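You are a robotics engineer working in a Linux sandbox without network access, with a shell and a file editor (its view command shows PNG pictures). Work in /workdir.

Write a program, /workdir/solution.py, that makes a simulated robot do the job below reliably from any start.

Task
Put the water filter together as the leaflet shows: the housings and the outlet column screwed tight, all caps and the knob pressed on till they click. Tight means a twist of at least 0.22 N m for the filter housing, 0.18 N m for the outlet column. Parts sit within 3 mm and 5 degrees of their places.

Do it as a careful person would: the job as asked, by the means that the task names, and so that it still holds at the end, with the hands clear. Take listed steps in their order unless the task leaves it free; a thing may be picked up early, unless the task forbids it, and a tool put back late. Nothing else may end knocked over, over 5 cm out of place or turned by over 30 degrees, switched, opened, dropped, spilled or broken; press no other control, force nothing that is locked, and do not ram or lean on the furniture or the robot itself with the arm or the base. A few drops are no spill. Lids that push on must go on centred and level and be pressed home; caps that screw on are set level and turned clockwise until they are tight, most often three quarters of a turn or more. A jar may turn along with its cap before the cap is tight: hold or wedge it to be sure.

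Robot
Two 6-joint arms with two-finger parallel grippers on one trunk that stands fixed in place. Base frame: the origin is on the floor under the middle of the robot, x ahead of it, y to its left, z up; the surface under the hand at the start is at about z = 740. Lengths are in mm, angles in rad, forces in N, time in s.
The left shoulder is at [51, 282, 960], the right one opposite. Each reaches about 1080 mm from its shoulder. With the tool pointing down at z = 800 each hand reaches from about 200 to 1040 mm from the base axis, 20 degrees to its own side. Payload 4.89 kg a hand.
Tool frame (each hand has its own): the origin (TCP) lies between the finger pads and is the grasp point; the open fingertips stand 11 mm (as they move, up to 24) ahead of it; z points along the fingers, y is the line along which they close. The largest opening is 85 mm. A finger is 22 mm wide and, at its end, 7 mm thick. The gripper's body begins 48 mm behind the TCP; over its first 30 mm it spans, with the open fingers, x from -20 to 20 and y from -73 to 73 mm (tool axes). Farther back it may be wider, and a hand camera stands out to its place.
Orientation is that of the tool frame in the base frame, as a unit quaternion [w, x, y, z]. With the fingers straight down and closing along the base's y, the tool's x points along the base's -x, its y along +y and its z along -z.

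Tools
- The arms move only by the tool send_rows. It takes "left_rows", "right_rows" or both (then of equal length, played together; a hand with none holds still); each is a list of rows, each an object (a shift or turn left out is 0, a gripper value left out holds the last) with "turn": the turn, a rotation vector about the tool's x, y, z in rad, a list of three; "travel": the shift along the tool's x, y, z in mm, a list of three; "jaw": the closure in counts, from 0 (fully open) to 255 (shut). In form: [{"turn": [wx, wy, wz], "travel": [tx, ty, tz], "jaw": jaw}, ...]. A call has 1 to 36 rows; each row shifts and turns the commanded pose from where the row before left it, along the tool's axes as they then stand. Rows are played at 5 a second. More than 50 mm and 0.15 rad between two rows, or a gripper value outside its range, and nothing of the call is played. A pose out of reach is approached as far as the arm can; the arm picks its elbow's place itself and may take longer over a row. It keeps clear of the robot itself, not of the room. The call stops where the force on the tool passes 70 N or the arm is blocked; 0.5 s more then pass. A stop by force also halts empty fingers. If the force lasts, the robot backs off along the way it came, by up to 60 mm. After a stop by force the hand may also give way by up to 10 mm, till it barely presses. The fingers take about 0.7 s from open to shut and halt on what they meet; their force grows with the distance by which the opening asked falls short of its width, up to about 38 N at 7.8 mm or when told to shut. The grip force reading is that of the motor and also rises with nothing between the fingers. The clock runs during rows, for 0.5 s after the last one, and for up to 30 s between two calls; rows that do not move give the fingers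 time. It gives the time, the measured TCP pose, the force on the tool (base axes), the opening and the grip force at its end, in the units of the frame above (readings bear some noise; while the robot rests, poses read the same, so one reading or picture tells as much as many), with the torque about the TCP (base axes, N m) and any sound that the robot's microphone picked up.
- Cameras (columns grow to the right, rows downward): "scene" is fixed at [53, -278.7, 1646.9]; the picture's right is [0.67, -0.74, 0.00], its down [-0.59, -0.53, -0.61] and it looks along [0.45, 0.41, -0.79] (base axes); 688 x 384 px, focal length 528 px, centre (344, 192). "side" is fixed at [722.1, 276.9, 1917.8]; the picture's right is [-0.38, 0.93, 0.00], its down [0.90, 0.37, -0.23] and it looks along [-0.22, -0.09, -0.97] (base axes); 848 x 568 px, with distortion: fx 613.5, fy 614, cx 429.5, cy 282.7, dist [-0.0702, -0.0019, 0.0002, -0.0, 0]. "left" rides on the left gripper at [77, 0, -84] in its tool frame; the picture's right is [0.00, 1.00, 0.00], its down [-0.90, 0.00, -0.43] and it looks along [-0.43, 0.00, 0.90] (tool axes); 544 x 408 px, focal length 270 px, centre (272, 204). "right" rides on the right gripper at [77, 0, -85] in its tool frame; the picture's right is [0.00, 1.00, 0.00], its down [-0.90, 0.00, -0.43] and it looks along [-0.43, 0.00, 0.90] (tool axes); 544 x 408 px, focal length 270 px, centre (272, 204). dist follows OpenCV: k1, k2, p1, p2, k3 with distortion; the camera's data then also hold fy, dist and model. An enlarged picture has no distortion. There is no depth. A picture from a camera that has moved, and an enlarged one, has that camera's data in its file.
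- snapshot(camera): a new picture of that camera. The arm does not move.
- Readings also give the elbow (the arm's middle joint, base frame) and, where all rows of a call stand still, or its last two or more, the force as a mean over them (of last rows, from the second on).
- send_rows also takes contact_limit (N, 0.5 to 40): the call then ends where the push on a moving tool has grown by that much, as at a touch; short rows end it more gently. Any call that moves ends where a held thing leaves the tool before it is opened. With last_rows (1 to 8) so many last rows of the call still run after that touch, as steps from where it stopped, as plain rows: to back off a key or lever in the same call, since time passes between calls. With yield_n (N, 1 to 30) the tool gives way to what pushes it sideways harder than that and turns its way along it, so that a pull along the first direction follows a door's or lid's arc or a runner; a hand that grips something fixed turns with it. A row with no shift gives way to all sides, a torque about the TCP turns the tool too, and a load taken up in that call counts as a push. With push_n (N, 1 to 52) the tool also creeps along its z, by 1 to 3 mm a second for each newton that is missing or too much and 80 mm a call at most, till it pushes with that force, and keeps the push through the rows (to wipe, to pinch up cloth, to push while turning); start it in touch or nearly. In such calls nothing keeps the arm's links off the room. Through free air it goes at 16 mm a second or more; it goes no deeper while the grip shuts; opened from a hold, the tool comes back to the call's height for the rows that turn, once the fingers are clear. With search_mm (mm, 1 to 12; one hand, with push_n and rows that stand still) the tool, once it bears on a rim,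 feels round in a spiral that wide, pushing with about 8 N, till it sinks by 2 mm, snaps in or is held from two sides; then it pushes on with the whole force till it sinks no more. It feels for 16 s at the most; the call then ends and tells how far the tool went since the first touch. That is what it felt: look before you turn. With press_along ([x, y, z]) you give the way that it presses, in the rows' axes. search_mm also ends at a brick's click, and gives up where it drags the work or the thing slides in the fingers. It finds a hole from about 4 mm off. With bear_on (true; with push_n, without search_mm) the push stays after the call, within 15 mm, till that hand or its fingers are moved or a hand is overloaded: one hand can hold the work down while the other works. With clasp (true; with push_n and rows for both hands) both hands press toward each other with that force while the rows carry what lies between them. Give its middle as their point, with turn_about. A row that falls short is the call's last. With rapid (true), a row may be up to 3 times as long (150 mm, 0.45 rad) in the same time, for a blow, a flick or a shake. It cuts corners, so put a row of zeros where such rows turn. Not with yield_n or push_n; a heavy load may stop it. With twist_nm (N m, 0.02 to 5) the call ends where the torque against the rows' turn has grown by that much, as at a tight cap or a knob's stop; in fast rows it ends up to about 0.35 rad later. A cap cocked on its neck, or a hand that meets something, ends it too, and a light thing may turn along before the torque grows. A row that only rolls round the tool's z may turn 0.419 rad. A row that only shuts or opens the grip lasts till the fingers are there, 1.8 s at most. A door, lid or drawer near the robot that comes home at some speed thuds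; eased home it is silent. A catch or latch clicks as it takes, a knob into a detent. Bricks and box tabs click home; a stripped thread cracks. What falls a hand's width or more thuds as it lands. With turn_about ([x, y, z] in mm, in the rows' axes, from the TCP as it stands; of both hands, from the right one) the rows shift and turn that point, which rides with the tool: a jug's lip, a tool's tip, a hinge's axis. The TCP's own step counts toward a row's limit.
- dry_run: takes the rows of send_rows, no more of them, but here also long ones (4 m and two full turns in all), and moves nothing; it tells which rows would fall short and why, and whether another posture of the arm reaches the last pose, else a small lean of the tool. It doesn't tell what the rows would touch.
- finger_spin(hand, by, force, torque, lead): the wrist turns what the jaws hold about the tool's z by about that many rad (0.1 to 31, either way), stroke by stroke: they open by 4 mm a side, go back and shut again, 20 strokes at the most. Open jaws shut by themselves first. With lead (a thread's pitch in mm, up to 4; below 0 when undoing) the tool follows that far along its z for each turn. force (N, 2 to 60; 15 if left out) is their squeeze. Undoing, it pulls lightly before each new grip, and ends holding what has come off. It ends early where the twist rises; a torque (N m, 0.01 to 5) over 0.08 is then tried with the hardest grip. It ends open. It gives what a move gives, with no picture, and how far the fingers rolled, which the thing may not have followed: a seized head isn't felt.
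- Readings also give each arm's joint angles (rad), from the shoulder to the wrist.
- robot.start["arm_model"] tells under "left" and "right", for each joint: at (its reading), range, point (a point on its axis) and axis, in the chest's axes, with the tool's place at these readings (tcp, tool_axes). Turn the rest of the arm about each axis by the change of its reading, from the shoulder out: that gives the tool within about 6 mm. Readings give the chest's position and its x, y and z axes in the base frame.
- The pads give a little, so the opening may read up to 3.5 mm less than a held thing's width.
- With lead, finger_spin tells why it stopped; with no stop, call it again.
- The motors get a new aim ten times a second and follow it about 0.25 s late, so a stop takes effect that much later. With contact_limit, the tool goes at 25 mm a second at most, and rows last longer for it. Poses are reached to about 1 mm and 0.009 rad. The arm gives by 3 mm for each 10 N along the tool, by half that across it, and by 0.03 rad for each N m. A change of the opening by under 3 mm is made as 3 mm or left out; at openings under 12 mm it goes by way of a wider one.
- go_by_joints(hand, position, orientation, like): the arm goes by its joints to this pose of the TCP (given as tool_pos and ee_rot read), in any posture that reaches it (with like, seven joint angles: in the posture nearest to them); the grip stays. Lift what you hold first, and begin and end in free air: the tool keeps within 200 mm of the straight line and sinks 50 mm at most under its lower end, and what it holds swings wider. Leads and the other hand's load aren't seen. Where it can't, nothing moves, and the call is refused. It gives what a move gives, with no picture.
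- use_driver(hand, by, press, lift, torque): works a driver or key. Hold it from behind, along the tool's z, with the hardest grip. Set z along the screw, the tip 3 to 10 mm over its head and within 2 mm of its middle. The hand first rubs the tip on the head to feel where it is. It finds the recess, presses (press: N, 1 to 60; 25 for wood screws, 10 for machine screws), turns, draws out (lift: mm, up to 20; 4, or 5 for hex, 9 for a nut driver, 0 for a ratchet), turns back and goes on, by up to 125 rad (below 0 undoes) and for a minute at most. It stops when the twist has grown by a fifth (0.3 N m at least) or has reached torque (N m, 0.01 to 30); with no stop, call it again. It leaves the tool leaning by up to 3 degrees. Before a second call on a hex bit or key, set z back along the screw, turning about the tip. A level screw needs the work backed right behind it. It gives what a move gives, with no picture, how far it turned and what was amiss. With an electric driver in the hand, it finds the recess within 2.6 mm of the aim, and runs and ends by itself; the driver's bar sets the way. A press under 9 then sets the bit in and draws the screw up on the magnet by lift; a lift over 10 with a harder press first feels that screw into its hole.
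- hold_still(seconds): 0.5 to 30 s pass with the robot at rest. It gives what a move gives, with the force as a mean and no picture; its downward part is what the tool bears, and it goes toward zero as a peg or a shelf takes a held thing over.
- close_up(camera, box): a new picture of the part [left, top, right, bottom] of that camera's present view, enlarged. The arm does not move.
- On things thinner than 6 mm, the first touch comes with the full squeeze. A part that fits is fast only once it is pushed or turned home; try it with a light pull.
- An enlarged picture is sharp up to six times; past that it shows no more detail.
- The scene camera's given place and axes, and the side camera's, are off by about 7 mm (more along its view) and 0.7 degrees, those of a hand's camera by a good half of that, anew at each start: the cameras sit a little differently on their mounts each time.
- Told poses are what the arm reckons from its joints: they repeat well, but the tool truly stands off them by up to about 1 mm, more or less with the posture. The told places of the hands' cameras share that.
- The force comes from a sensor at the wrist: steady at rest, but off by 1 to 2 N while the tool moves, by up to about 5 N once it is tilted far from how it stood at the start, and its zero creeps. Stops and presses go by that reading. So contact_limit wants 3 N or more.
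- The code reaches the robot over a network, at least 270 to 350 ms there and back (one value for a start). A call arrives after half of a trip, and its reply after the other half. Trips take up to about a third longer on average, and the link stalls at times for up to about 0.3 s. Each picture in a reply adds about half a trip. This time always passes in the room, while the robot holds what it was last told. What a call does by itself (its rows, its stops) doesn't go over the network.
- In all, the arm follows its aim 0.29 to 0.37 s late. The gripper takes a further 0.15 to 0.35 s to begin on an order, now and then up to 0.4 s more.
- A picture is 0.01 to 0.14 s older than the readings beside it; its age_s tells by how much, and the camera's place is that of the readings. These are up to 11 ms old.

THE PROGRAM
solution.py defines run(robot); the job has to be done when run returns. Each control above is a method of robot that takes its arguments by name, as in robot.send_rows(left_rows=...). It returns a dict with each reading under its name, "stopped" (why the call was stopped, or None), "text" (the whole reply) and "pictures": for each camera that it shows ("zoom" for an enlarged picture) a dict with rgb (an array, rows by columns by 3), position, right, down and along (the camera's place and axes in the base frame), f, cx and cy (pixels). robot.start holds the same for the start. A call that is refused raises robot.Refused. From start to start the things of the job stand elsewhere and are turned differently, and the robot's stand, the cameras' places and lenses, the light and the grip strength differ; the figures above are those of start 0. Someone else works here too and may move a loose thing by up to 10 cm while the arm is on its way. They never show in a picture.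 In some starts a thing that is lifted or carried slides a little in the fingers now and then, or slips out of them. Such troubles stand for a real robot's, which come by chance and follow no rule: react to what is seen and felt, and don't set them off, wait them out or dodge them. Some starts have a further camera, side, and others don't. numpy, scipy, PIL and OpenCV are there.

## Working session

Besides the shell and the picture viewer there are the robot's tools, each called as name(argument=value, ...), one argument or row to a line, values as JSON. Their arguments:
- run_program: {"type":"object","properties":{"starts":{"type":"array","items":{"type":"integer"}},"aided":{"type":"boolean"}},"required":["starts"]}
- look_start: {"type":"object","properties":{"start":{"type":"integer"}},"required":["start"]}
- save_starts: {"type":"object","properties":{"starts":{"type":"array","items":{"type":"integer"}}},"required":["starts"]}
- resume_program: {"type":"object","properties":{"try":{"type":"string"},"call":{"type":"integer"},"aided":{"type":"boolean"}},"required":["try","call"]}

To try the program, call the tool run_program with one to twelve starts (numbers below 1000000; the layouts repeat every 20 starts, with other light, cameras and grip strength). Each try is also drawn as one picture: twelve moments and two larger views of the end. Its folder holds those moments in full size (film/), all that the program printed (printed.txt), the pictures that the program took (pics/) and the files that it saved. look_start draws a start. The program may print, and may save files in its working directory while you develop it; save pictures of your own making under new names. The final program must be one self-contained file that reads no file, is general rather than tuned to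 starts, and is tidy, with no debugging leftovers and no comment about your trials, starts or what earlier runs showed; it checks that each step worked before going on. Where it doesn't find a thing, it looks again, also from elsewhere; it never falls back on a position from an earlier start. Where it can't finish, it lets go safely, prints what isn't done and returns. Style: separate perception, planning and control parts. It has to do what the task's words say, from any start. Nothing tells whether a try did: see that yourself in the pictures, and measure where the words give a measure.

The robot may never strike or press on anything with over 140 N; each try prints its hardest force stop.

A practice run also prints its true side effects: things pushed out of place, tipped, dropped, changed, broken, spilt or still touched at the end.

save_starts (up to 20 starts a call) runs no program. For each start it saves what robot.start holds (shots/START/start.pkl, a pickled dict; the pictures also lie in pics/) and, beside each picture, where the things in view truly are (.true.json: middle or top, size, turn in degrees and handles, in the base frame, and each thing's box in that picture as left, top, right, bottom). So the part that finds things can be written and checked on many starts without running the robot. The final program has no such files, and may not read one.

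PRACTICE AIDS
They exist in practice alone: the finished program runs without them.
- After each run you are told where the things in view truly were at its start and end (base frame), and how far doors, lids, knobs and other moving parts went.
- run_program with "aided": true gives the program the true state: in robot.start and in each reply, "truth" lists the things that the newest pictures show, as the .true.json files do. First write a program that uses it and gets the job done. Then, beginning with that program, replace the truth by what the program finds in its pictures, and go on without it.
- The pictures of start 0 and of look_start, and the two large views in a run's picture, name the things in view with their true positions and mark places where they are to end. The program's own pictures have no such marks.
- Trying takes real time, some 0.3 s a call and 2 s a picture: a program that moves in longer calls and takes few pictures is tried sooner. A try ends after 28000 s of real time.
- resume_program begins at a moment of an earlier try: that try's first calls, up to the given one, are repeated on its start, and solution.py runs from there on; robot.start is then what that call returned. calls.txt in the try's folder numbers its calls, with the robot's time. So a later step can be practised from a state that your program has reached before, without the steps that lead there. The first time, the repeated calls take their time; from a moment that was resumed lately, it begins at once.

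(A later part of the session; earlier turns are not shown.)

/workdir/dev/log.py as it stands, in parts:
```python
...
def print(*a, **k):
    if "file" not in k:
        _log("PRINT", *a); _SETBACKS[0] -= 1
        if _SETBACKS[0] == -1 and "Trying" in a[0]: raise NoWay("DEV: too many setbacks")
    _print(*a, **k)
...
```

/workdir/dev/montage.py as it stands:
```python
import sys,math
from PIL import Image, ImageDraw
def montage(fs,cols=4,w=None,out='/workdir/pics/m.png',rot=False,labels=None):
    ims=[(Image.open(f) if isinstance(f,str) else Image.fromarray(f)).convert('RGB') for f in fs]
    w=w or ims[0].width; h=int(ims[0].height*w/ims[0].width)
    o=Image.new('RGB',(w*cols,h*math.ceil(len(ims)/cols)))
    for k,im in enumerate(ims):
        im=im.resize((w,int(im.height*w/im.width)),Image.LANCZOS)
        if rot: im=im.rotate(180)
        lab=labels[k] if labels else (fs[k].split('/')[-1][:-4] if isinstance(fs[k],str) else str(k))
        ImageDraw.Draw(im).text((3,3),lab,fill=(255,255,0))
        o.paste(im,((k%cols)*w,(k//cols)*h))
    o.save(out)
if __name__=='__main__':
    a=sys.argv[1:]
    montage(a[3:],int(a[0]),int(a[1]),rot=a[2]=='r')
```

run_program(
  starts=[52,54,57,59,40,43,45,46,48,51],
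)

```text
start 52: the program ran to its end; ended at 1432 s after 542 calls; force stops 0; side effects: none; picture: runs/038_start52/film.png
truly, at the start (base frame, mm): filter base middle [595.0, 281.0, 764.0], turned -96.0 degrees; housing seal middle [403.0, 338.0, 758.0], turned -90.0 degrees; riser pipe middle [467.0, -96.0, 798.0], turned -53.0 degrees; sediment cartridge middle [327.0, 389.0, 776.0], turned -77.0 degrees; housing seal middle [403.0, 250.0, 758.0], turned -90.0 degrees; riser pipe middle [503.0, -69.0, 798.0], turned -53.0 degrees; carbon cartridge middle [327.0, 580.0, 776.0], turned -83.0 degrees; housing seal middle [403.0, 162.0, 758.0], turned -90.0 degrees; riser pipe middle [539.0, -42.0, 798.0], turned -53.0 degrees; resin cartridge middle [322.0, 469.0, 776.0], turned -147.0 degrees; outlet washer middle [403.0, 95.0, 758.0], turned -90.0 degrees; filter spout middle [390.0, -197.0, 760.0], turned -79.0 degrees; retainer cap middle [350.0, -17.0, 748.0], turned -145.0 degrees; filter housing middle [442.0, 664.0, 769.0], turned -153.0 degrees; retainer cap middle [659.0, -157.0, 748.0], turned -178.0 degrees; filter housing middle [574.0, 558.0, 769.0], turned -96.0 degrees
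truly, at the end (base frame, mm): filter base middle [596.0, 281.0, 764.0], turned -96.0 degrees; housing seal middle [606.0, 380.0, 774.0], turned -105.0 degrees; riser pipe middle [597.0, 295.0, 824.0], turned 7.0 degrees; sediment cartridge middle [607.0, 380.0, 825.0], turned -92.0 degrees; housing seal middle [597.0, 295.0, 774.0], turned -87.0 degrees; riser pipe middle [588.0, 210.0, 824.0], turned -39.0 degrees; carbon cartridge middle [598.0, 295.0, 825.0], turned -142.0 degrees; housing seal middle [588.0, 210.0, 774.0], turned -74.0 degrees; riser pipe middle [607.0, 380.0, 824.0], turned 5.0 degrees; resin cartridge middle [588.0, 210.0, 825.0], turned 152.0 degrees; outlet washer middle [579.0, 137.0, 774.0], turned 12.0 degrees; filter spout middle [541.0, 141.0, 912.0], turned -97.0 degrees; retainer cap middle [607.0, 380.0, 870.0], turned -87.0 degrees; filter housing middle [588.0, 209.0, 834.0], turned -36.0 degrees; retainer cap middle [597.0, 295.0, 870.0], turned -147.0 degrees; filter housing middle [607.0, 380.0, 834.0], turned -34.0 degrees
The filter is put together.
calls 542 clock 1431.5 real 2685

start 54: the program ran to its end; ended at 1615 s after 590 calls; force stops 0; side effects: none; picture: runs/038_start54/film.png
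truly, at the start (base frame, mm): filter base middle [436.0, 108.0, 764.0], turned -90.0 degrees; housing seal middle [303.0, 238.0, 758.0], turned -90.0 degrees; riser pipe middle [530.0, -106.0, 798.0], turned -69.0 degrees; sediment cartridge middle [452.0, 359.0, 776.0], turned -18.0 degrees; housing seal middle [303.0, 150.0, 758.0], turned -90.0 degrees; riser pipe middle [572.0, -90.0, 798.0], turned -69.0 degrees; carbon cartridge middle [446.0, 440.0, 776.0], turned -49.0 degrees; housing seal middle [303.0, 62.0, 758.0], turned -90.0 degrees; riser pipe middle [614.0, -74.0, 798.0], turned -69.0 degrees; resin cartridge middle [373.0, 391.0, 776.0], turned -82.0 degrees; outlet washer middle [303.0, -5.0, 758.0], turned -90.0 degrees; filter spout middle [286.0, -192.0, 760.0], turned -158.0 degrees; retainer cap middle [535.0, -246.0, 748.0], turned -50.0 degrees; filter housing middle [227.0, 421.0, 769.0], turned 45.0 degrees; retainer cap middle [284.0, -285.0, 748.0], turned 11.0 degrees; filter housing middle [263.0, 329.0, 769.0], turned 5.0 degrees
truly, at the end (base frame, mm): filter base middle [434.0, 108.0, 764.0], turned -90.0 degrees; housing seal middle [434.0, 35.0, 774.0], turned -46.0 degrees; riser pipe middle [434.0, 36.0, 824.0], turned -70.0 degrees; sediment cartridge middle [436.0, 207.0, 825.0], turned -48.0 degrees; housing seal middle [435.0, 122.0, 774.0], turned -90.0 degrees; riser pipe middle [434.0, 122.0, 824.0], turned -54.0 degrees; carbon cartridge middle [434.0, 122.0, 825.0], turned -93.0 degrees; housing seal middle [435.0, 208.0, 774.0], turned -63.0 degrees; riser pipe middle [435.0, 208.0, 824.0], turned -47.0 degrees; resin cartridge middle [433.0, 37.0, 825.0], turned -128.0 degrees; outlet washer middle [433.0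, -37.0, 774.0], turned 25.0 degrees; filter spout middle [394.0, -36.0, 912.0], turned -92.0 degrees; retainer cap middle [435.0, 208.0, 870.0], turned -17.0 degrees; filter housing middle [434.0, 122.0, 834.0], turned -150.0 degrees; retainer cap middle [434.0, 36.0, 870.0], turned -3.0 degrees; filter housing middle [435.0, 208.0, 834.0], turned -157.0 degrees
Trying again: the resin cartridge has slipped out.
Trying again: the housing has slipped out.
Trying again: the housing has slipped out.
Trying again: the spout is not where it was.
The filter is put together.
calls 590 clock 1614.5 real 3231

start 57: the program ran to its end; ended at 1432 s after 534 calls; force stops 0; side effects: none; picture: runs/038_start57/film.png
truly, at the start (base frame, mm): filter base middle [464.0, 168.0, 764.0], turned -87.0 degrees; housing seal middle [301.0, 257.0, 758.0], turned -87.0 degrees; riser pipe middle [402.0, -62.0, 798.0], turned -88.0 degrees; sediment cartridge middle [403.0, 431.0, 776.0], turned -135.0 degrees; housing seal middle [305.0, 169.0, 758.0], turned -87.0 degrees; riser pipe middle [447.0, -60.0, 798.0], turned -88.0 degrees; carbon cartridge middle [302.0, 496.0, 776.0], turned -113.0 degrees; housing seal middle [309.0, 82.0, 758.0], turned -87.0 degrees; riser pipe middle [492.0, -59.0, 798.0], turned -88.0 degrees; resin cartridge middle [482.0, 444.0, 776.0], turned 61.0 degrees; outlet washer middle [312.0, 15.0, 758.0], turned -87.0 degrees; filter spout middle [321.0, -105.0, 760.0], turned 20.0 degrees; retainer cap middle [521.0, -197.0, 748.0], turned -98.0 degrees; filter housing middle [373.0, 599.0, 769.0], turned 136.0 degrees; retainer cap middle [416.0, -210.0, 748.0], turned -91.0 degrees; filter housing middle [559.0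, 603.0, 769.0], turned -162.0 degrees
truly, at the end (base frame, mm): filter base middle [464.0, 168.0, 764.0], turned -87.0 degrees; housing seal middle [468.0, 96.0, 774.0], turned -9.0 degrees; riser pipe middle [459.0, 267.0, 824.0], turned -43.0 degrees; sediment cartridge middle [459.0, 267.0, 825.0], turned -164.0 degrees; housing seal middle [459.0, 267.0, 774.0], turned -72.0 degrees; riser pipe middle [468.0, 96.0, 824.0], turned -71.0 degrees; carbon cartridge middle [463.0, 182.0, 825.0], turned -173.0 degrees; housing seal middle [463.0, 182.0, 774.0], turned -69.0 degrees; riser pipe middle [464.0, 182.0, 824.0], turned -71.0 degrees; resin cartridge middle [468.0, 96.0, 825.0], turned 16.0 degrees; outlet washer middle [472.0, 23.0, 774.0], turned 30.0 degrees; filter spout middle [433.0, 21.0, 912.0], turned -87.0 degrees; retainer cap middle [459.0, 267.0, 870.0], turned -52.0 degrees; filter housing middle [463.0, 182.0, 834.0], turned -152.0 degrees; retainer cap middle [464.0, 182.0, 870.0], turned -59.0 degrees; filter housing middle [468.0, 96.0, 834.0], turned -72.0 degrees
The filter is put together.
calls 534 clock 1432.1 real 2749

start 59: the program ran to its end; ended at 1570 s after 587 calls; force stops 0; side effects: none; picture: runs/038_start59/film.png
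truly, at the start (base frame, mm): filter base middle [538.0, 196.0, 764.0], turned -85.0 degrees; housing seal middle [418.0, 313.0, 758.0], turned -91.0 degrees; riser pipe middle [497.0, -54.0, 798.0], turned -93.0 degrees; sediment cartridge middle [323.0, 320.0, 776.0], turned -153.0 degrees; housing seal middle [417.0, 225.0, 758.0], turned -91.0 degrees; riser pipe middle [542.0, -57.0, 798.0], turned -93.0 degrees; carbon cartridge middle [615.0, 653.0, 776.0], turned 134.0 degrees; housing seal middle [416.0, 137.0, 758.0], turned -91.0 degrees; riser pipe middle [587.0, -59.0, 798.0], turned -93.0 degrees; resin cartridge middle [462.0, 552.0, 776.0], turned 6.0 degrees; outlet washer middle [415.0, 70.0, 758.0], turned -91.0 degrees; filter spout middle [609.0, -163.0, 760.0], turned -7.0 degrees; retainer cap middle [416.0, -207.0, 748.0], turned 126.0 degrees; filter housing middle [357.0, 583.0, 769.0], turned 149.0 degrees; retainer cap middle [368.0, 1.0, 748.0], turned 72.0 degrees; filter housing middle [505.0, 471.0, 769.0], turned -178.0 degrees
truly, at the end (base frame, mm): filter base middle [539.0, 196.0, 764.0], turned -86.0 degrees; housing seal middle [544.0, 125.0, 774.0], turned -120.0 degrees; riser pipe middle [544.0, 124.0, 824.0], turned -79.0 degrees; sediment cartridge middle [531.0, 295.0, 825.0], turned -168.0 degrees; housing seal middle [538.0, 210.0, 774.0], turned -86.0 degrees; riser pipe middle [538.0, 210.0, 824.0], turned -78.0 degrees; carbon cartridge middle [537.0, 210.0, 825.0], turned -166.0 degrees; housing seal middle [532.0, 296.0, 774.0], turned -76.0 degrees; riser pipe middle [532.0, 296.0, 824.0], turned -63.0 degrees; resin cartridge middle [544.0, 124.0, 825.0], turned -70.0 degrees; outlet washer middle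 [550.0, 51.0, 774.0], turned -81.0 degrees; filter spout middle [511.0, 49.0, 912.0], turned -86.0 degrees; retainer cap middle [544.0, 124.0, 870.0], turned -160.0 degrees; filter housing middle [544.0, 124.0, 834.0], turned -158.0 degrees; retainer cap middle [538.0, 210.0, 870.0], turned 117.0 degrees; filter housing middle [532.0, 296.0, 834.0], turned -179.0 degrees
Trying again: the resin cartridge is not where it was.
Trying again: the left arm did not get there: the way is barred.
Trying again: the housing is not where it was.
The filter is put together.
calls 587 clock 1570.2 real 2967

start 40: the program ran to its end; ended at 1447 s after 532 calls; force stops 0; side effects: none; picture: runs/038_start40/film.png
truly, at the start (base frame, mm): filter base middle [601.0, 201.0, 764.0], turned -93.0 degrees; housing seal middle [423.0, 315.0, 758.0], turned -91.0 degrees; riser pipe middle [580.0, -19.0, 798.0], turned -97.0 degrees; sediment cartridge middle [500.0, 402.0, 776.0], turned -151.0 degrees; housing seal middle [422.0, 227.0, 758.0], turned -91.0 degrees; riser pipe middle [625.0, -25.0, 798.0], turned -97.0 degrees; carbon cartridge middle [377.0, 402.0, 776.0], turned -26.0 degrees; housing seal middle [421.0, 139.0, 758.0], turned -91.0 degrees; riser pipe middle [669.0, -30.0, 798.0], turned -97.0 degrees; resin cartridge middle [655.0, 647.0, 776.0], turned 54.0 degrees; outlet washer middle [421.0, 72.0, 758.0], turned -91.0 degrees; filter spout middle [836.0, -128.0, 760.0], turned 60.0 degrees; retainer cap middle [695.0, 91.0, 748.0], turned -136.0 degrees; filter housing middle [408.0, 516.0, 769.0], turned -53.0 degrees; retainer cap middle [484.0, -5.0, 748.0], turned 131.0 degrees; filter housing middle [563.0, 621.0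, 769.0], turned -74.0 degrees
truly, at the end (base frame, mm): filter base middle [600.0, 202.0, 764.0], turned -92.0 degrees; housing seal middle [604.0, 303.0, 774.0], turned -92.0 degrees; riser pipe middle [604.0, 302.0, 824.0], turned -68.0 degrees; sediment cartridge middle [605.0, 302.0, 825.0], turned -165.0 degrees; housing seal middle [597.0, 130.0, 774.0], turned -105.0 degrees; riser pipe middle [600.0, 216.0, 824.0], turned -65.0 degrees; carbon cartridge middle [601.0, 215.0, 825.0], turned -41.0 degrees; housing seal middle [600.0, 215.0, 774.0], turned -75.0 degrees; riser pipe middle [597.0, 130.0, 824.0], turned -82.0 degrees; resin cartridge middle [597.0, 130.0, 825.0], turned 114.0 degrees; outlet washer middle [594.0, 57.0, 774.0], turned 27.0 degrees; filter spout middle [555.0, 58.0, 912.0], turned -92.0 degrees; retainer cap middle [597.0, 130.0, 870.0], turned -165.0 degrees; filter housing middle [600.0, 216.0, 834.0], turned -138.0 degrees; retainer cap middle [604.0, 302.0, 870.0], turned 161.0 degrees; filter housing middle [597.0, 130.0, 834.0], turned 159.0 degrees
Trying again: the inlet cap is not where it was.
The filter is put together.
calls 532 clock 1446.4 real 2850

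start 43: the program ran to its end; ended at 1428 s after 534 calls; force stops 0; side effects: none; picture: runs/038_start43/film.png
truly, at the start (base frame, mm): filter base middle [600.0, 159.0, 764.0], turned -83.0 degrees; housing seal middle [421.0, 337.0, 758.0], turned -80.0 degrees; riser pipe middle [527.0, -69.0, 798.0], turned -103.0 degrees; sediment cartridge middle [335.0, 109.0, 776.0], turned 39.0 degrees; housing seal middle [436.0, 251.0, 758.0], turned -80.0 degrees; riser pipe middle [571.0, -79.0, 798.0], turned -103.0 degrees; carbon cartridge middle [569.0, 451.0, 776.0], turned 149.0 degrees; housing seal middle [452.0, 164.0, 758.0], turned -80.0 degrees; riser pipe middle [614.0, -89.0, 798.0], turned -103.0 degrees; resin cartridge middle [439.0, 592.0, 776.0], turned -26.0 degrees; outlet washer middle [464.0, 98.0, 758.0], turned -80.0 degrees; filter spout middle [401.0, -20.0, 760.0], turned 58.0 degrees; retainer cap middle [488.0, -163.0, 748.0], turned -48.0 degrees; filter housing middle [450.0, 476.0, 769.0], turned -174.0 degrees; retainer cap middle [429.0, -121.0, 748.0], turned -107.0 degrees; filter housing middle [632.0, 601.0, 769.0], turned -34.0 degrees
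truly, at the end (base frame, mm): filter base middle [599.0, 159.0, 764.0], turned -83.0 degrees; housing seal middle [598.0, 173.0, 774.0], turned -111.0 degrees; riser pipe middle [608.0, 87.0, 824.0], turned -93.0 degrees; sediment cartridge middle [587.0, 258.0, 825.0], turned 69.0 degrees; housing seal middle [586.0, 259.0, 774.0], turned -80.0 degrees; riser pipe middle [597.0, 172.0, 824.0], turned -93.0 degrees; carbon cartridge middle [597.0, 172.0, 825.0], turned 120.0 degrees; housing seal middle [608.0, 88.0, 774.0], turned -80.0 degrees; riser pipe middle [587.0, 258.0, 824.0], turned -73.0 degrees; resin cartridge middle [608.0, 87.0, 825.0], turned -86.0 degrees; outlet washer middle [617.0, 15.0, 774.0], turned 39.0 degrees; filter spout middle [579.0, 10.0, 912.0], turned -82.0 degrees; retainer cap middle [597.0, 172.0, 870.0], turned -16.0 degrees; filter housing middle [597.0, 173.0, 834.0], turned 163.0 degrees; retainer cap middle [587.0, 258.0, 870.0], turned -63.0 degrees; filter housing middle [608.0, 87.0, 834.0], turned 162.0 degrees
The filter is put together.
calls 534 clock 1428.0 real 2845

start 45: the program ran to its end; ended at 1512 s after 577 calls; force stops 0; side effects: none; picture: runs/038_start45/film.png
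truly, at the start (base frame, mm): filter base middle [517.0, 57.0, 764.0], turned -95.0 degrees; housing seal middle [376.0, 205.0, 758.0], turned -89.0 degrees; riser pipe middle [467.0, -214.0, 798.0], turned -86.0 degrees; sediment cartridge middle [296.0, 225.0, 776.0], turned 124.0 degrees; housing seal middle [377.0, 117.0, 758.0], turned -89.0 degrees; riser pipe middle [512.0, -211.0, 798.0], turned -86.0 degrees; carbon cartridge middle [420.0, 435.0, 776.0], turned -33.0 degrees; housing seal middle [378.0, 29.0, 758.0], turned -89.0 degrees; riser pipe middle [557.0, -207.0, 798.0], turned -86.0 degrees; resin cartridge middle [605.0, 338.0, 776.0], turned 21.0 degrees; outlet washer middle [379.0, -38.0, 758.0], turned -89.0 degrees; filter spout middle [342.0, -180.0, 760.0], turned -169.0 degrees; retainer cap middle [345.0, -295.0, 748.0], turned -64.0 degrees; filter housing middle [459.0, 322.0, 769.0], turned 10.0 degrees; retainer cap middle [467.0, -336.0, 748.0], turned -167.0 degrees; filter housing middle [520.0, 472.0, 769.0], turned 109.0 degrees
truly, at the end (base frame, mm): filter base middle [517.0, 57.0, 764.0], turned -95.0 degrees; housing seal middle [512.0, -14.0, 774.0], turned -106.0 degrees; riser pipe middle [512.0, -14.0, 824.0], turned -23.0 degrees; sediment cartridge middle [525.0, 158.0, 825.0], turned 123.0 degrees; housing seal middle [525.0, 158.0, 774.0], turned -75.0 degrees; riser pipe middle [519.0, 71.0, 824.0], turned -84.0 degrees; carbon cartridge middle [519.0, 72.0, 825.0], turned -93.0 degrees; housing seal middle [519.0, 72.0, 774.0], turned -72.0 degrees; riser pipe middle [525.0, 157.0, 824.0], turned -56.0 degrees; resin cartridge middle [512.0, -14.0, 825.0], turned -11.0 degrees; outlet washer middle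 [506.0, -87.0, 774.0], turned 28.0 degrees; filter spout middle [467.0, -84.0, 912.0], turned -94.0 degrees; retainer cap middle [525.0, 157.0, 870.0], turned -19.0 degrees; filter housing middle [525.0, 157.0, 834.0], turned 162.0 degrees; retainer cap middle [512.0, -14.0, 870.0], turned -77.0 degrees; filter housing middle [512.0, -15.0, 834.0], turned -25.0 degrees
Trying again: the riser pipe is not where it was.
Trying again: the housing is not where it was.
The filter is put together.
calls 577 clock 1511.6 real 2925

start 46: the program ran to its end; ended at 1426 s after 534 calls; force stops 0; side effects: none; picture: runs/038_start46/film.png
truly, at the start (base frame, mm): filter base middle [516.0, 246.0, 764.0], turned -90.0 degrees; housing seal middle [412.0, 369.0, 758.0], turned -89.0 degrees; riser pipe middle [463.0, -40.0, 798.0], turned -60.0 degrees; sediment cartridge middle [485.0, 624.0, 776.0], turned 175.0 degrees; housing seal middle [413.0, 281.0, 758.0], turned -89.0 degrees; riser pipe middle [502.0, -18.0, 798.0], turned -60.0 degrees; carbon cartridge middle [381.0, 483.0, 776.0], turned 165.0 degrees; housing seal middle [414.0, 193.0, 758.0], turned -89.0 degrees; riser pipe middle [542.0, 5.0, 798.0], turned -60.0 degrees; resin cartridge middle [455.0, 485.0, 776.0], turned -94.0 degrees; outlet washer middle [415.0, 126.0, 758.0], turned -89.0 degrees; filter spout middle [362.0, -148.0, 760.0], turned 172.0 degrees; retainer cap middle [341.0, 73.0, 748.0], turned 28.0 degrees; filter housing middle [377.0, 622.0, 769.0], turned -69.0 degrees; retainer cap middle [453.0, -148.0, 748.0], turned -80.0 degrees; filter housing middle [322.0, 382.0, 769.0], turned 85.0 degrees
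truly, at the end (base frame, mm): filter base middle [515.0, 247.0, 764.0], turned -90.0 degrees; housing seal middle [515.0, 261.0, 774.0], turned -107.0 degrees; riser pipe middle [515.0, 175.0, 824.0], turned -45.0 degrees; sediment cartridge middle [515.0, 347.0, 825.0], turned 145.0 degrees; housing seal middle [514.0, 174.0, 774.0], turned 165.0 degrees; riser pipe middle [515.0, 261.0, 824.0], turned -48.0 degrees; carbon cartridge middle [515.0, 261.0, 825.0], turned 135.0 degrees; housing seal middle [514.0, 347.0, 774.0], turned -75.0 degrees; riser pipe middle [515.0, 347.0, 824.0], turned -10.0 degrees; resin cartridge middle [514.0, 175.0, 825.0], turned -139.0 degrees; outlet washer middle [515.0, 103.0, 774.0], turned 28.0 degrees; filter spout middle [475.0, 101.0, 912.0], turned -89.0 degrees; retainer cap middle [515.0, 175.0, 870.0], turned 28.0 degrees; filter housing middle [514.0, 175.0, 834.0], turned -144.0 degrees; retainer cap middle [515.0, 347.0, 870.0], turned -20.0 degrees; filter housing middle [515.0, 347.0, 834.0], turned -127.0 degrees
Trying again: the housing is not where it was.
The filter is put together.
calls 534 clock 1425.8 real 2728

start 48: the program ran to its end; ended at 1379 s after 524 calls; force stops 0; side effects: none; picture: runs/038_start48/film.png
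truly, at the start (base frame, mm): filter base middle [553.0, 139.0, 764.0], turned -91.0 degrees; housing seal middle [319.0, 240.0, 758.0], turned -87.0 degrees; riser pipe middle [413.0, -158.0, 798.0], turned -63.0 degrees; sediment cartridge middle [589.0, 459.0, 776.0], turned -162.0 degrees; housing seal middle [323.0, 152.0, 758.0], turned -87.0 degrees; riser pipe middle [453.0, -137.0, 798.0], turned -63.0 degrees; carbon cartridge middle [712.0, 435.0, 776.0], turned 101.0 degrees; housing seal middle [328.0, 64.0, 758.0], turned -87.0 degrees; riser pipe middle [493.0, -116.0, 798.0], turned -63.0 degrees; resin cartridge middle [425.0, 180.0, 776.0], turned -1.0 degrees; outlet washer middle [331.0, -2.0, 758.0], turned -87.0 degrees; filter spout middle [698.0, -187.0, 760.0], turned -60.0 degrees; retainer cap middle [332.0, -218.0, 748.0], turned 9.0 degrees; filter housing middle [347.0, 516.0, 769.0], turned -45.0 degrees; retainer cap middle [272.0, -200.0, 748.0], turned -35.0 degrees; filter housing middle [489.0, 399.0, 769.0], turned -108.0 degrees
truly, at the end (base frame, mm): filter base middle [553.0, 139.0, 764.0], turned -92.0 degrees; housing seal middle [553.0, 153.0, 774.0], turned -60.0 degrees; riser pipe middle [556.0, 239.0, 824.0], turned 0.0 degrees; sediment cartridge middle [556.0, 239.0, 825.0], turned -176.0 degrees; housing seal middle [551.0, 68.0, 774.0], turned -90.0 degrees; riser pipe middle [551.0, 67.0, 824.0], turned -50.0 degrees; carbon cartridge middle [553.0, 153.0, 825.0], turned 11.0 degrees; housing seal middle [555.0, 239.0, 774.0], turned -68.0 degrees; riser pipe middle [553.0, 153.0, 824.0], turned -50.0 degrees; resin cartridge middle [551.0, 67.0, 825.0], turned -16.0 degrees; outlet washer middle [549.0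, -6.0, 774.0], turned 31.0 degrees; filter spout middle [510.0, -5.0, 912.0], turned -91.0 degrees; retainer cap middle [556.0, 239.0, 870.0], turned 72.0 degrees; filter housing middle [551.0, 67.0, 834.0], turned -161.0 degrees; retainer cap middle [553.0, 153.0, 870.0], turned 24.0 degrees; filter housing middle [555.0, 239.0, 834.0], turned -6.0 degrees
The filter is put together.
calls 524 clock 1378.5 real 2721

start 51: the program ran to its end; ended at 1652 s after 586 calls; force stops 0; side effects: none; picture: runs/038_start51/film.png
truly, at the start (base frame, mm): filter base middle [449.0, 197.0, 764.0], turned 91.0 degrees; housing seal middle [338.0, 272.0, 758.0], turned -97.0 degrees; riser pipe middle [462.0, -123.0, 798.0], turned -86.0 degrees; sediment cartridge middle [446.0, 451.0, 776.0], turned -148.0 degrees; housing seal middle [327.0, 185.0, 758.0], turned -97.0 degrees; riser pipe middle [507.0, -121.0, 798.0], turned -86.0 degrees; carbon cartridge middle [224.0, 190.0, 776.0], turned 7.0 degrees; housing seal middle [316.0, 98.0, 758.0], turned -97.0 degrees; riser pipe middle [552.0, -118.0, 798.0], turned -86.0 degrees; resin cartridge middle [542.0, 334.0, 776.0], turned 7.0 degrees; outlet washer middle [307.0, 31.0, 758.0], turned -97.0 degrees; filter spout middle [304.0, -126.0, 760.0], turned 31.0 degrees; retainer cap middle [333.0, -274.0, 748.0], turned -80.0 degrees; filter housing middle [284.0, 407.0, 769.0], turned -13.0 degrees; retainer cap middle [510.0, -235.0, 748.0], turned 159.0 degrees; filter housing middle [282.0, 549.0, 769.0], turned -138.0 degrees
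truly, at the end (base frame, mm): filter base middle [448.0, 198.0, 764.0], turned 91.0 degrees; housing seal middle [447.0, 271.0, 774.0], turned -67.0 degrees; riser pipe middle [449.0, 98.0, 824.0], turned -72.0 degrees; sediment cartridge middle [449.0, 97.0, 825.0], turned 152.0 degrees; housing seal middle [448.0, 98.0, 774.0], turned -111.0 degrees; riser pipe middle [448.0, 184.0, 824.0], turned -57.0 degrees; carbon cartridge middle [447.0, 185.0, 825.0], turned 21.0 degrees; housing seal middle [447.0, 185.0, 774.0], turned -112.0 degrees; riser pipe middle [447.0, 270.0, 824.0], turned -54.0 degrees; resin cartridge middle [447.0, 271.0, 825.0], turned 7.0 degrees; outlet washer middle [446.0, 343.0, 774.0], turned -85.0 degrees; filter spout middle [485.0, 344.0, 912.0], turned 92.0 degrees; retainer cap middle [447.0, 270.0, 870.0], turned 69.0 degrees; filter housing middle [448.0, 98.0, 834.0], turned -159.0 degrees; retainer cap middle [449.0, 98.0, 870.0], turned 175.0 degrees; filter housing middle [447.0, 270.0, 834.0], turned -114.0 degrees
Trying again: the housing is not where it was.
The filter is put together.
calls 586 clock 1652.3 real 3120
```

```bash
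cd /workdir; cp -r src /workdir/dev/src_038; cat > dev/check.py <<'EOF'
"""per run: clicks, twist stops, gauges"""
import re,glob,sys
for d in sorted(glob.glob(f'runs/{sys.argv[1]}_start*')):
    L=open(d+'/log.txt').read()
    parts=re.split(r'==== STEP ',L)[1:]
    out=[]
    for p in parts:
        i=int(p.split()[0])
        pr=re.findall(r'press (-?[\d.]+) ([\d.]+) draw ([\d.]+) ?(\w*)',p)
        if i in (0,10,11,12,19): out.append('%d:%s/%s'%(i,pr[-1][0],pr[-1][3]) if pr else '%d:?'%i)
        elif i in (13,14,15,17): out.append('%d:%s/%s'%(i,pr[-1][0] if pr else '?','T' if 'torque asked' in p else 'NO'))
        elif pr: out.append('%d:P%s'%(i,','.join(q[0] for q in pr)))
    print(d[5:],' '.join(out),'leant' if 'leant' in L else '', 'centre' if 'centre' in L else '', re.findall(r"'heard': '(thud|crack\w*)",L))
EOF
python3 dev/check.py 038; python3 dev/odd.py 038 | cut -c1-200 | head -70; ls runs/038_start52/film; python3 dev/montage.py 5 400 r runs/038_start*/film/11_*.png
```

```text
038_start40 0:-0.5/snap 10:-0.8/snap 11:-0.7/snap 12:-0.9/snap 13:-0.1/T 14:0.1/T 15:0.0/T 17:-0.5/T 19:-0.5/snap   []
038_start43 0:-0.0/snap 10:-0.6/snap 11:-0.2/snap 12:-0.2/snap 13:0.5/T 14:0.3/T 15:0.7/T 17:-0.5/T 19:-0.3/snap   []
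038_start45 0:0.1/snap 10:-1.2/snap 11:-1.3/snap 12:-1.3/snap 13:0.4/T 14:0.5/T 15:0.2/T 17:-0.1/T 19:-1.1/snap   []
038_start46 0:-0.3/snap 10:-0.4/snap 11:-0.8/snap 12:-0.5/snap 13:0.1/T 14:-0.1/T 15:0.1/T 17:-0.5/T 19:-0.5/snap   []
038_start48 0:-0.1/snap 1:P0.6 10:-0.3/snap 11:-0.2/snap 12:-0.3/snap 13:0.6/T 14:0.5/T 15:0.5/T 17:0.0/T 19:-0.5/snap  centre []
038_start51 0:-0.3/snap 10:-1.0/snap 11:-0.7/snap 12:-0.5/snap 13:-0.1/T 14:-0.1/T 15:-0.1/T 17:-0.5/T 19:-0.8/snap   []
038_start52 0:-0.9/snap 10:-1.1/snap 11:-1.2/snap 12:-1.1/snap 13:-0.5/T 14:-0.5/T 15:-0.8/T 17:-1.0/T 19:-1.1/snap   []
038_start54 0:0.1/snap 10:-0.5/snap 11:-0.4/snap 12:-0.5/snap 13:0.3/T 14:0.2/T 15:0.3/T 17:-0.2/T 19:-0.1/snap   []
038_start57 0:-0.2/snap 10:-0.4/snap 11:-0.4/snap 12:-0.6/snap 13:0.3/T 14:-0.0/T 15:0.2/T 17:-0.2/T 19:-0.3/snap   []
038_start59 0:0.2/snap 10:-0.1/snap 11:-0.1/snap 12:-0.2/snap 13:0.4/T 14:0.5/T 15:0.5/T 17:0.2/T 19:0.1/snap   []
## 038_start40
  s0 c50 sight v001 [ 514.84 -142.73  740.05] d [-6.96  1.73 -0.  ] dyaw 0.0 sup 0.03 scale 1.000
  s0 c50 PRINT Trying again: the inlet cap is not where it was.
  s0 c63 inspect v002 3 [581, -151, 749]/1:0.60 rest [581, -151, 749]/0:0.60
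  s1 c95 held  v009 d [-0.77  0.52 -1.14] turn [ 0.28  5.13 -5.66] sup 0.86 scale 1.009
  s3 c139 held  v017 d [-0.71  0.71 -0.97] turn [ 0.34  3.18 -4.08] sup 0.91 scale 1.010
## 038_start43
## 038_start45
  s6 c175 sight v024 [ 641.1  -123.8   748.01] d [-3.48 -9.23  0.02] dyaw 0.0 sup 0.20 scale 1.000
  s6 c175 PRINT Trying again: the riser pipe is not where it was.
  s6 c206 inspect v025 3 [692, -564, 846]/31:0.00 rest [692, -564, 846]/31:0.00
  s6 c212 inspect v028 3 [466, -214, 799]/0:0.48 rest [466, -214, 798]/0:0.48
  s11 c334 press -1.3 0.0 draw 0.0 snap
  s12 c356 press -1.3 0.0 draw 0.0 snap
  s15 c429 sight v066 [536.55 428.44 768.65] d [-3.09 10.39  0.  ] dyaw 1.8 sup 0.05 scale 1.000
  s15 c429 PRINT Trying again: the housing is not where it was.
  s15 c441 inspect v067 3 [420, 438, 768]/90:0.72 rest [420, 438, 768]/89:0.72
## 038_start46
  s2 c100 held  v009 d [-0.32  0.38 -0.35] turn [ 1.17 -4.09  2.8 ] sup 0.92 scale 1.004
  s14 c336 sight v054 [624.08 589.03 768.24] d [-9.79  3.69 -0.  ] dyaw -0.2 sup 0.03 scale 1.000
  s14 c336 PRINT Trying again: the housing is not where it was.
  s14 c348 inspect v055 3 [638, 541, 769]/90:0.67 rest [638, 541, 768]/89:0.67
## 038_start48
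  s1 c93 press 0.6 14.0 draw 2.3 
  s2 c110 held  v011 d [ 2.28 -0.84 -1.25] turn [ 1.04 -0.26  4.46] sup 0.93 scale 1.009
  s3 c130 held  v015 d [ 1.88 -0.22 -1.19] turn [ 0.73 -0.62  4.07] sup 0.91 scale 1.011
  s17 c454 held  v071 d [-2.38 -1.57 -0.61] turn [ 0.04 -1.12  0.  ] sup 0.68 scale 1.005
## 038_start51
  s15 c432 held  v064 d [ 0.11  1.08 -2.48] turn [-0.05 -1.17 -0.  ] sup 0.51 scale 1.002
  s15 c439 sight v065 [276.76 449.71 769.73] d [-18.47  -1.66   0.07] dyaw 6.8 sup 0.29 scale 1.003
  s15 c439 PRINT Trying again: the housing is not where it was.
  s15 c451 inspect v066 3 [279, 393, 770]/90:0.55 rest [279, 393, 768]/89:0.55
  s16 c504 insert False foot 46.3 rest 43.0
## 038_start52
## 038_start54
  s9 c234 PRINT Trying again: the resin cartridge has slipped out.
  s9 c246 inspect v037 3 [372, 393, 776]/0:0.76 rest [372, 393, 776]/0:0.76
  s15 c416 PRINT Trying again: the housing has slipped out.
  s15 c428 inspect v066 3 [359, 385, 769]/90:0.61 rest [359, 385, 768]/89:0.61
  s15 c434 PRINT Trying again: the housing has slipped out.
  s15 c446 inspect v070 3 [361, 385, 769]/90:0.60 rest [361, 385, 768]/89:0.60
  s18 c525 sight v085 [ 299.22 -215.34  740.17] d [-0.74 12.9  -0.01] dyaw 3.4 sup 0.08 scale 1.000
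  s18 c525 PRINT Trying again: the spout is not where it was.
  s18 c538 inspect v086 3 [305, -179, 750]/1:0.59 rest [305, -179, 750]/0:0.59
## 038_start57
## 038_start59
  s2 c108 held  v009 d [-1.41  0.18 -0.24] turn [ 0.05  1.62 -4.08] sup 0.84 scale 1.000
  s3 c131 held  v013 d [-2.28  0.78 -0.08] turn [-0.19 -0.62 -3.91] sup 0.84 scale 1.002
  s9 c245 sight v036 [468.24 547.48 740.41] d [ 4.86 -4.64  0.01] dyaw -0.0 sup 0.05 scale 1.000
  s9 c245 PRINT Trying again: the resin cartridge is not where it was.
  s9 c257 inspect v037 3 [551, 536, 776]/0:0.74 rest [551, 536, 776]/0:0.74
  s13 c342 send_rows {} {'left hand out of reach, approached as far as the arm can': "row 13 (row 13: the arm would meet the robot's body; short by 21.0 mm and 0.035 rad)"} [449.0, 427.3, 857.7] F [2.
  s13 c342 PRINT Trying again: the left arm did not get there: the way is barred.
  s13 c344 sight v053 [562.95 473.72 768.86] d [-1.33  0.62  0.15] dyaw 0.0 sup 0.39 scale 1.007
  s13 c348 send_rows {} {'left hand out of reach, approached as far as the arm can': "row 3 (row 3: the arm would meet the robot's body; short by 5.0 mm and 0.0 rad)"} [469.7, 470.0, 816.5] F [3.2, -0
  s13 c357 sight v055 [505.13 464.75 740.3 ] d [0.46 0.37 0.05] dyaw 0.0 sup 0.40 scale 1.002
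  s14 c380 sight v058 [782.58 576.58 768.68] d [0.69 0.02 0.18] dyaw 0.7 sup 0.28 scale 1.003
  s14 c380 PRINT Trying again: the housing is not where it was.
  s14 c392 inspect v059 3 [724, 569, 770]/90:0.37 rest [724, 569, 768]/89:0.37
  s14 c416 inspect v062 3 [724, 568, 770]/90:0.36 rest [724, 568, 768]/89:0.36
  s14 c418 sight v065 [780.32 576.16 768.73] d [-0.38 -0.05  0.33] dyaw 0.2 sup 0.34 scale 1.005
  s14 c431 sight v067 [573.86 500.38 739.63] d [-0.58  0.25  0.  ] dyaw -0.0 sup 0.40 scale 1.000
  s16 c499 insert False foot 46.7 rest 43.0
  s16 c502 held  v078 d [-0.18  0.76  0.3 ] turn [-0.04 -1.21 -0.  ] sup 0.40 scale 1.012
00_0s.png
01_37s.png
02_76s.png
03_143s.png
04_195s.png
05_273s.png
06_383s.png
07_530s.png
08_773s.png
09_960s.png
10_1244s.png
11_1432s.png
```

View /workdir/pics/m.png

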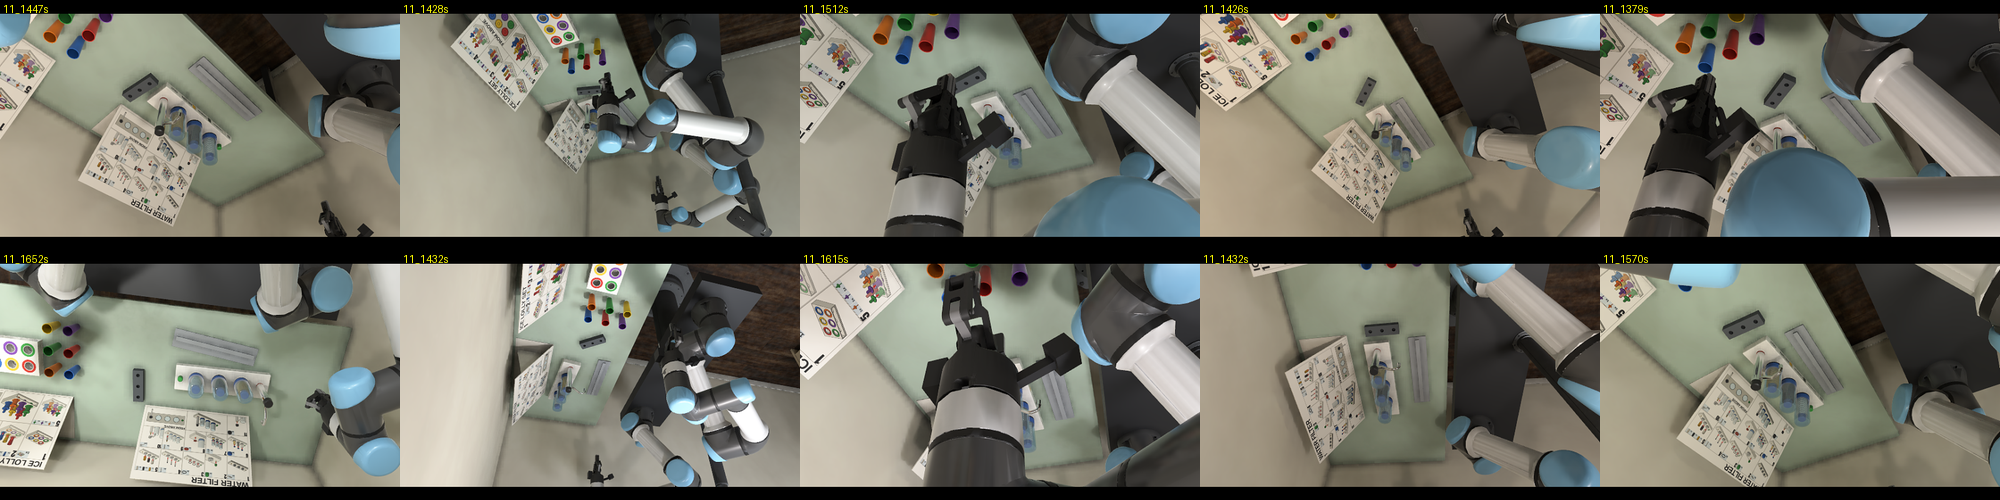

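```bash
cd /workdir && sed -n 22,200p src/00_head.py; cat src/10_solids.py src/22_colour.py
```

```text
def unit(v):
    v = np.asarray(v, float)
    return v / np.linalg.norm(v, axis=-1, keepdims=True)


def dot(a, b):
    return (a * b).sum(-1)


def turn(vector):
    return Rotation.from_rotvec(vector).as_matrix()


def turn_of(matrix):
    return Rotation.from_matrix(matrix).as_rotvec()


def heading(yaw):
    return np.array([math.cos(yaw), math.sin(yaw), 0.0])


def yaw_of(v):
    return math.atan2(v[1], v[0])


def wrap(angle):
    return (angle + math.pi) % (2 * math.pi) - math.pi


def at_height(p, z):
    return np.array([p[0], p[1], z], float)


def flat_distance(a, b):
    return math.hypot(a[0] - b[0], a[1] - b[1])


def turn_onto(a, b):
    """The least rotation that takes direction a to direction b."""
    axis = np.cross(a, b)
    sine = np.linalg.norm(axis)
    if sine < 1e-9:
        other = UP if abs(a[2]) < 0.9 else heading(0)
        return np.eye(3) if a @ b > 0 else turn(math.pi * unit(np.cross(a, other)))
    return turn(axis / sine * math.atan2(sine, a @ b))


@dataclass
class Pose:
    p: np.ndarray
    R: np.ndarray = field(default_factory=lambda: np.eye(3))

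    def __matmul__(self, other):
        return Pose(self.p + self.R @ other.p, self.R @ other.R)

    def inverse(self):
        return Pose(-self.R.T @ self.p, self.R.T)

    def to_world(self, points):
        return np.asarray(points, float) @ self.R.T + self.p

    def to_local(self, points):
        return (np.asarray(points, float) - self.p) @ self.R

    def shifted(self, by):
        return Pose(self.p + by, self.R)

    @property
    def axis(self):
        return self.R[:, 2]

    @property
    def lean(self):
        return math.acos(np.clip(self.R[2, 2], -1, 1))


def angle_between(a, b):
    return float(np.linalg.norm(turn_of(a.R @ b.R.T)))


# ======================================================================================
# Geometry: solids, the kit and the hand
# ======================================================================================

def circle(radius, height, count):
    angles = np.linspace(0, 2 * math.pi, count, endpoint=False)
    return np.stack([radius * np.cos(angles), radius * np.sin(angles), np.full(count, height)], 1)


@dataclass
class Round:
    """A turned piece about its own z. Outline points are (radius, height), from the foot up.

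    rims are the circles that show as edges; squash narrows a soft piece along its y; a clear piece
    hides nothing of its own part.
    """
    outline: tuple
    bore: float = 0.0
    rims: tuple = ()
    at: Pose = field(default_factory=lambda: Pose(np.zeros(3)))
    sides: bool = True
    squash: float = 1.0
    clear: bool = False

    @property
    def radius(self):
        return max(r for r, _ in self.outline)

    @property
    def span(self):
        return self.outline[0][1], self.outline[-1][1]

    @property
    def sphere(self):
        low, high = self.span
        return UP * (low + high) / 2, math.hypot(self.radius, (high - low) / 2)

    @property
    def corners(self):
        return np.concatenate([circle(r, h, 24) for r, h in self.outline])

    def distance(self, q):
        radii, heights = zip(*self.outline)
        r = np.hypot(q[..., 0], q[..., 1] / self.squash)
        across = r - np.interp(q[..., 2], heights, radii)
        if self.bore:
            across = np.maximum(across, self.bore - r)
        along = np.maximum(heights[0] - q[..., 2], q[..., 2] - heights[-1])
        outside = np.hypot(np.maximum(across, 0), np.maximum(along, 0))
        return outside + np.minimum(np.maximum(across, along), 0)

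    def edges(self, eye, step):
        """Points and tangents of the rims and of the side outlines as seen from eye."""
        points, tangents = [np.zeros((0, 3))], [np.zeros((0, 3))]
        for r, h in self.rims:
            points.append(circle(r, h, max(10, int(2 * math.pi * r / step))))
            tangents.append(np.cross(UP, points[-1]) / r)
        away = math.hypot(eye[0], eye[1])
        for (r0, h0), (r1, h1) in zip(self.outline, self.outline[1:]):
            if not self.sides or r0 != r1 or away < 1.3 * r0 or h1 - h0 < 3:
                continue
            sight = math.hypot(away, eye[2] - (h0 + h1) / 2)
            heights = np.linspace(h0 + 0.5, h1 - 0.5, max(2, int((h1 - h0) * away / sight / step)))
            for side in (-1, 1):
                foot = r0 * heading(yaw_of(eye) + side * math.acos(r0 / away))
                points.append(foot + heights[:, None] * UP)
                tangents.append(np.tile(UP, (len(heights), 1)))
        scale = np.array([1.0, self.squash, 1.0])
        return np.concatenate(points) * scale, np.concatenate(tangents) * scale


@dataclass
class Block:
    """A box about its own origin."""
    half: np.ndarray
    at: Pose

    @property
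    def sphere(self):
        return np.zeros(3), float(np.linalg.norm(self.half))

    @property
    def corners(self):
        return self.half * list(itertools.product((-1, 1), repeat=3))

    def distance(self, q):
        out = np.abs(q) - self.half
        return np.linalg.norm(np.maximum(out, 0), axis=-1) + np.minimum(out.max(-1), 0)


def block(xs, ys, zs):
    bounds = np.array([sorted(xs), sorted(ys), sorted(zs)], float)
    return Block((bounds[:, 1] - bounds[:, 0]) / 2, Pose(bounds.mean(1)))


def rod(start, end, radius, sides=True):
    along = np.array(end, float) - start
    outline = ((radius, 0.0), (radius, float(np.linalg.norm(along))))
    return Round(outline, at=Pose(np.array(start, float), turn_onto(UP, unit(along))), sides=sides)


def placed(pieces, pose):
    return [replace(piece, at=pose @ piece.at) for piece in pieces]


def distance_to(pieces, points, limit=60.0):
    """Signed distance of points from the nearest piece, cut off at limit."""
    flat = points.reshape(-1, 3)
    nearest = np.full(len(flat), float(limit))
    low, high = flat.min(0, initial=np.inf), flat.max(0, initial=-np.inf)
    for piece in pieces:
        centre, radius = piece.sphere
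        centre = piece.at.to_world(centre)
        if (np.maximum(low - centre, centre - high) > radius + limit).any():
            continue
        offset = flat - centre
        near = np.einsum("ij,ij->i", offset, offset) < (radius + limit) ** 2
        if near.any():
            nearest[near] = np.minimum(nearest[near], piece.distance(piece.at.to_local(flat[near])))
    return nearest.reshape(points.shape[:-1])


# --------------------------------------------------------------------------------------
# Perception: colours, and telling a part by its looks
# --------------------------------------------------------------------------------------

def ramp(value, zero, one):
    return np.clip((value - zero) / (one - zero), 0, 1)


def tones(rgb):
    """Greenness, warmth and lightness of each pixel, on a log scale."""
    log = np.log(cv2.GaussianBlur(rgb.astype(np.float32), (0, 0), 0.8) + 8)
    return log[..., 1] - (log[..., 0] + log[..., 2]) / 2, log[..., 0] - log[..., 2], log.mean(2)


def table_tone(views):
    """Greenness and warmth of the table top as one camera shows it."""
    green, warm, light = (np.concatenate([t[::3, ::3].ravel() for t in group])
                          for group in zip(*(tones(view.rgb) for view in views)))
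    chosen = (light > np.percentile(light, 45)) & (green > np.percentile(green, 70))
    return np.median(green[chosen]), np.median(warm[chosen])


def colour_masks(view, tone):
    """For each named colour how well each pixel matches it, judged against the table's tone."""
    green, warm, light = tones(view.rgb)
    green, warm = green - tone[0], warm - tone[1]
    table = ramp(np.hypot(green / 0.03, warm / 0.12), 1.9, 0.9)
    bare = light[table > 0.9]
    light = light - (np.median(bare) if bare.size > 5000 else np.percentile(light, 70))
    grey = ramp(green, -0.025, -0.055) * ramp(green, -0.2, -0.14) * ramp(np.abs(warm), 0.3, 0.2)
    shaded = ramp(np.hypot((green - 0.035) / 0.03, (warm - 0.12) / 0.12), 1.9, 0.9) * ramp(light, -0.3, -0.5)
    table = np.maximum(table * ramp(light, -1.2, -0.9), shaded * ramp(light, -1.4, -1.1))
    masks = {
        "table": table,
        "blue": ramp(warm, -0.4, -0.65),
        "bluish": ramp(warm, -0.15, -0.3) * ramp(green, -0.03, -0.07),
        "clear": ramp(warm, -0.08, -0.18) * ramp(green, -0.1, -0.07) * ramp(warm, -0.65, -0.4),
        "green": ramp(green, 0.12, 0.25) * ramp(np.abs(warm), 0.6, 0.4),
        "yellow": ramp(warm, 0.4, 0.8) * ramp(green, -0.02, 0.1),
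        "red": ramp(warm, 0.3, 0.6) * ramp(green, -0.15, -0.25),
        "black": grey * ramp(light, -0.45, -1.05),
        "white": grey * ramp(light, -0.65, -0.3) * ramp(warm, -0.09, -0.04),
        "chrome": ramp(np.hypot(green / 0.03, warm / 0.07), 0.8, 1.7) * ramp(light, -1.4, -1.1)
        * ramp(np.abs(warm - 0.1), 0.3, 0.2) * ramp(green, 0.02, 0.0),
    }
    masks["mirror"] = np.maximum(masks["chrome"], ramp(np.hypot(green / 0.08, warm / 0.25), 1.5, 1.0))
    return {name: mask.astype(np.float16) for name, mask in masks.items()}


def silhouette(view, pieces):
    """1 for the pixels that the pieces cover."""
    total = np.zeros(view.rgb.shape[:2], np.uint8)

    def filled(points):
        mask = np.zeros_like(total)
        points = points[view.pose.to_local(points)[:, 2] > 8]
        if len(points):
            cv2.fillConvexPoly(mask, cv2.convexHull((8 * view.project(points)).round().astype(np.int32)), 1, shift=3)
        return mask

    for piece in pieces:
        mask = filled(piece.at.to_world(piece.corners))
        if isinstance(piece, Round) and piece.bore:
            foot, top = (filled(piece.at.to_world(circle(piece.bore, h, 24))) for h in piece.span)
            mask &= 1 - (foot & top)
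        total |= mask
    return total


def widened(mask, pixels):
    return cv2.distanceTransform(1 - mask, cv2.DIST_L2, 3) <= pixels


def unhidden(view, pieces):
    return ~widened(silhouette(view, pieces), 3 * view.f / LENS_F)


def jointly(scores):
    return np.prod(np.maximum(scores, 0), axis=0) ** (1 / len(scores))


def likeness(part, views, masks, clear):
    """How well the part's colours fill its outline, and end there, in the views' clear pixels."""
    patches = part.kind.showing(part.pose.lean)
    sums = np.zeros((len(patches), 4))
    for view, colours, usable in zip(views, masks, clear):
        pixel = view.pixel_size(part.middle)
        whole = silhouette(view, part.pieces)
        beyond = usable & ~widened(whole, 1.0 + 1.5 / pixel)
        for row, patch in zip(sums, patches):
            piece = Round(((patch.radius, patch.low), (patch.radius, patch.high)), patch.bore, at=part.pose)
            area = whole if len(sums) == 1 else silhouette(view, [piece])
            inside, around = (area > 0) & usable, widened(area, 7.0 / pixel) & beyond
            colour = np.float32(colours[patch.colour])
            row += np.array([colour[inside].sum(), inside.sum(), colour[around].sum(), around.sum()]) * pixel ** 2
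    stands_out = np.array([patch.stands_out for patch in patches])
    return float(jointly(sums[:, 0] / (sums[:, 1] + 10) - stands_out * sums[:, 2] / (sums[:, 3] + 10)))
```

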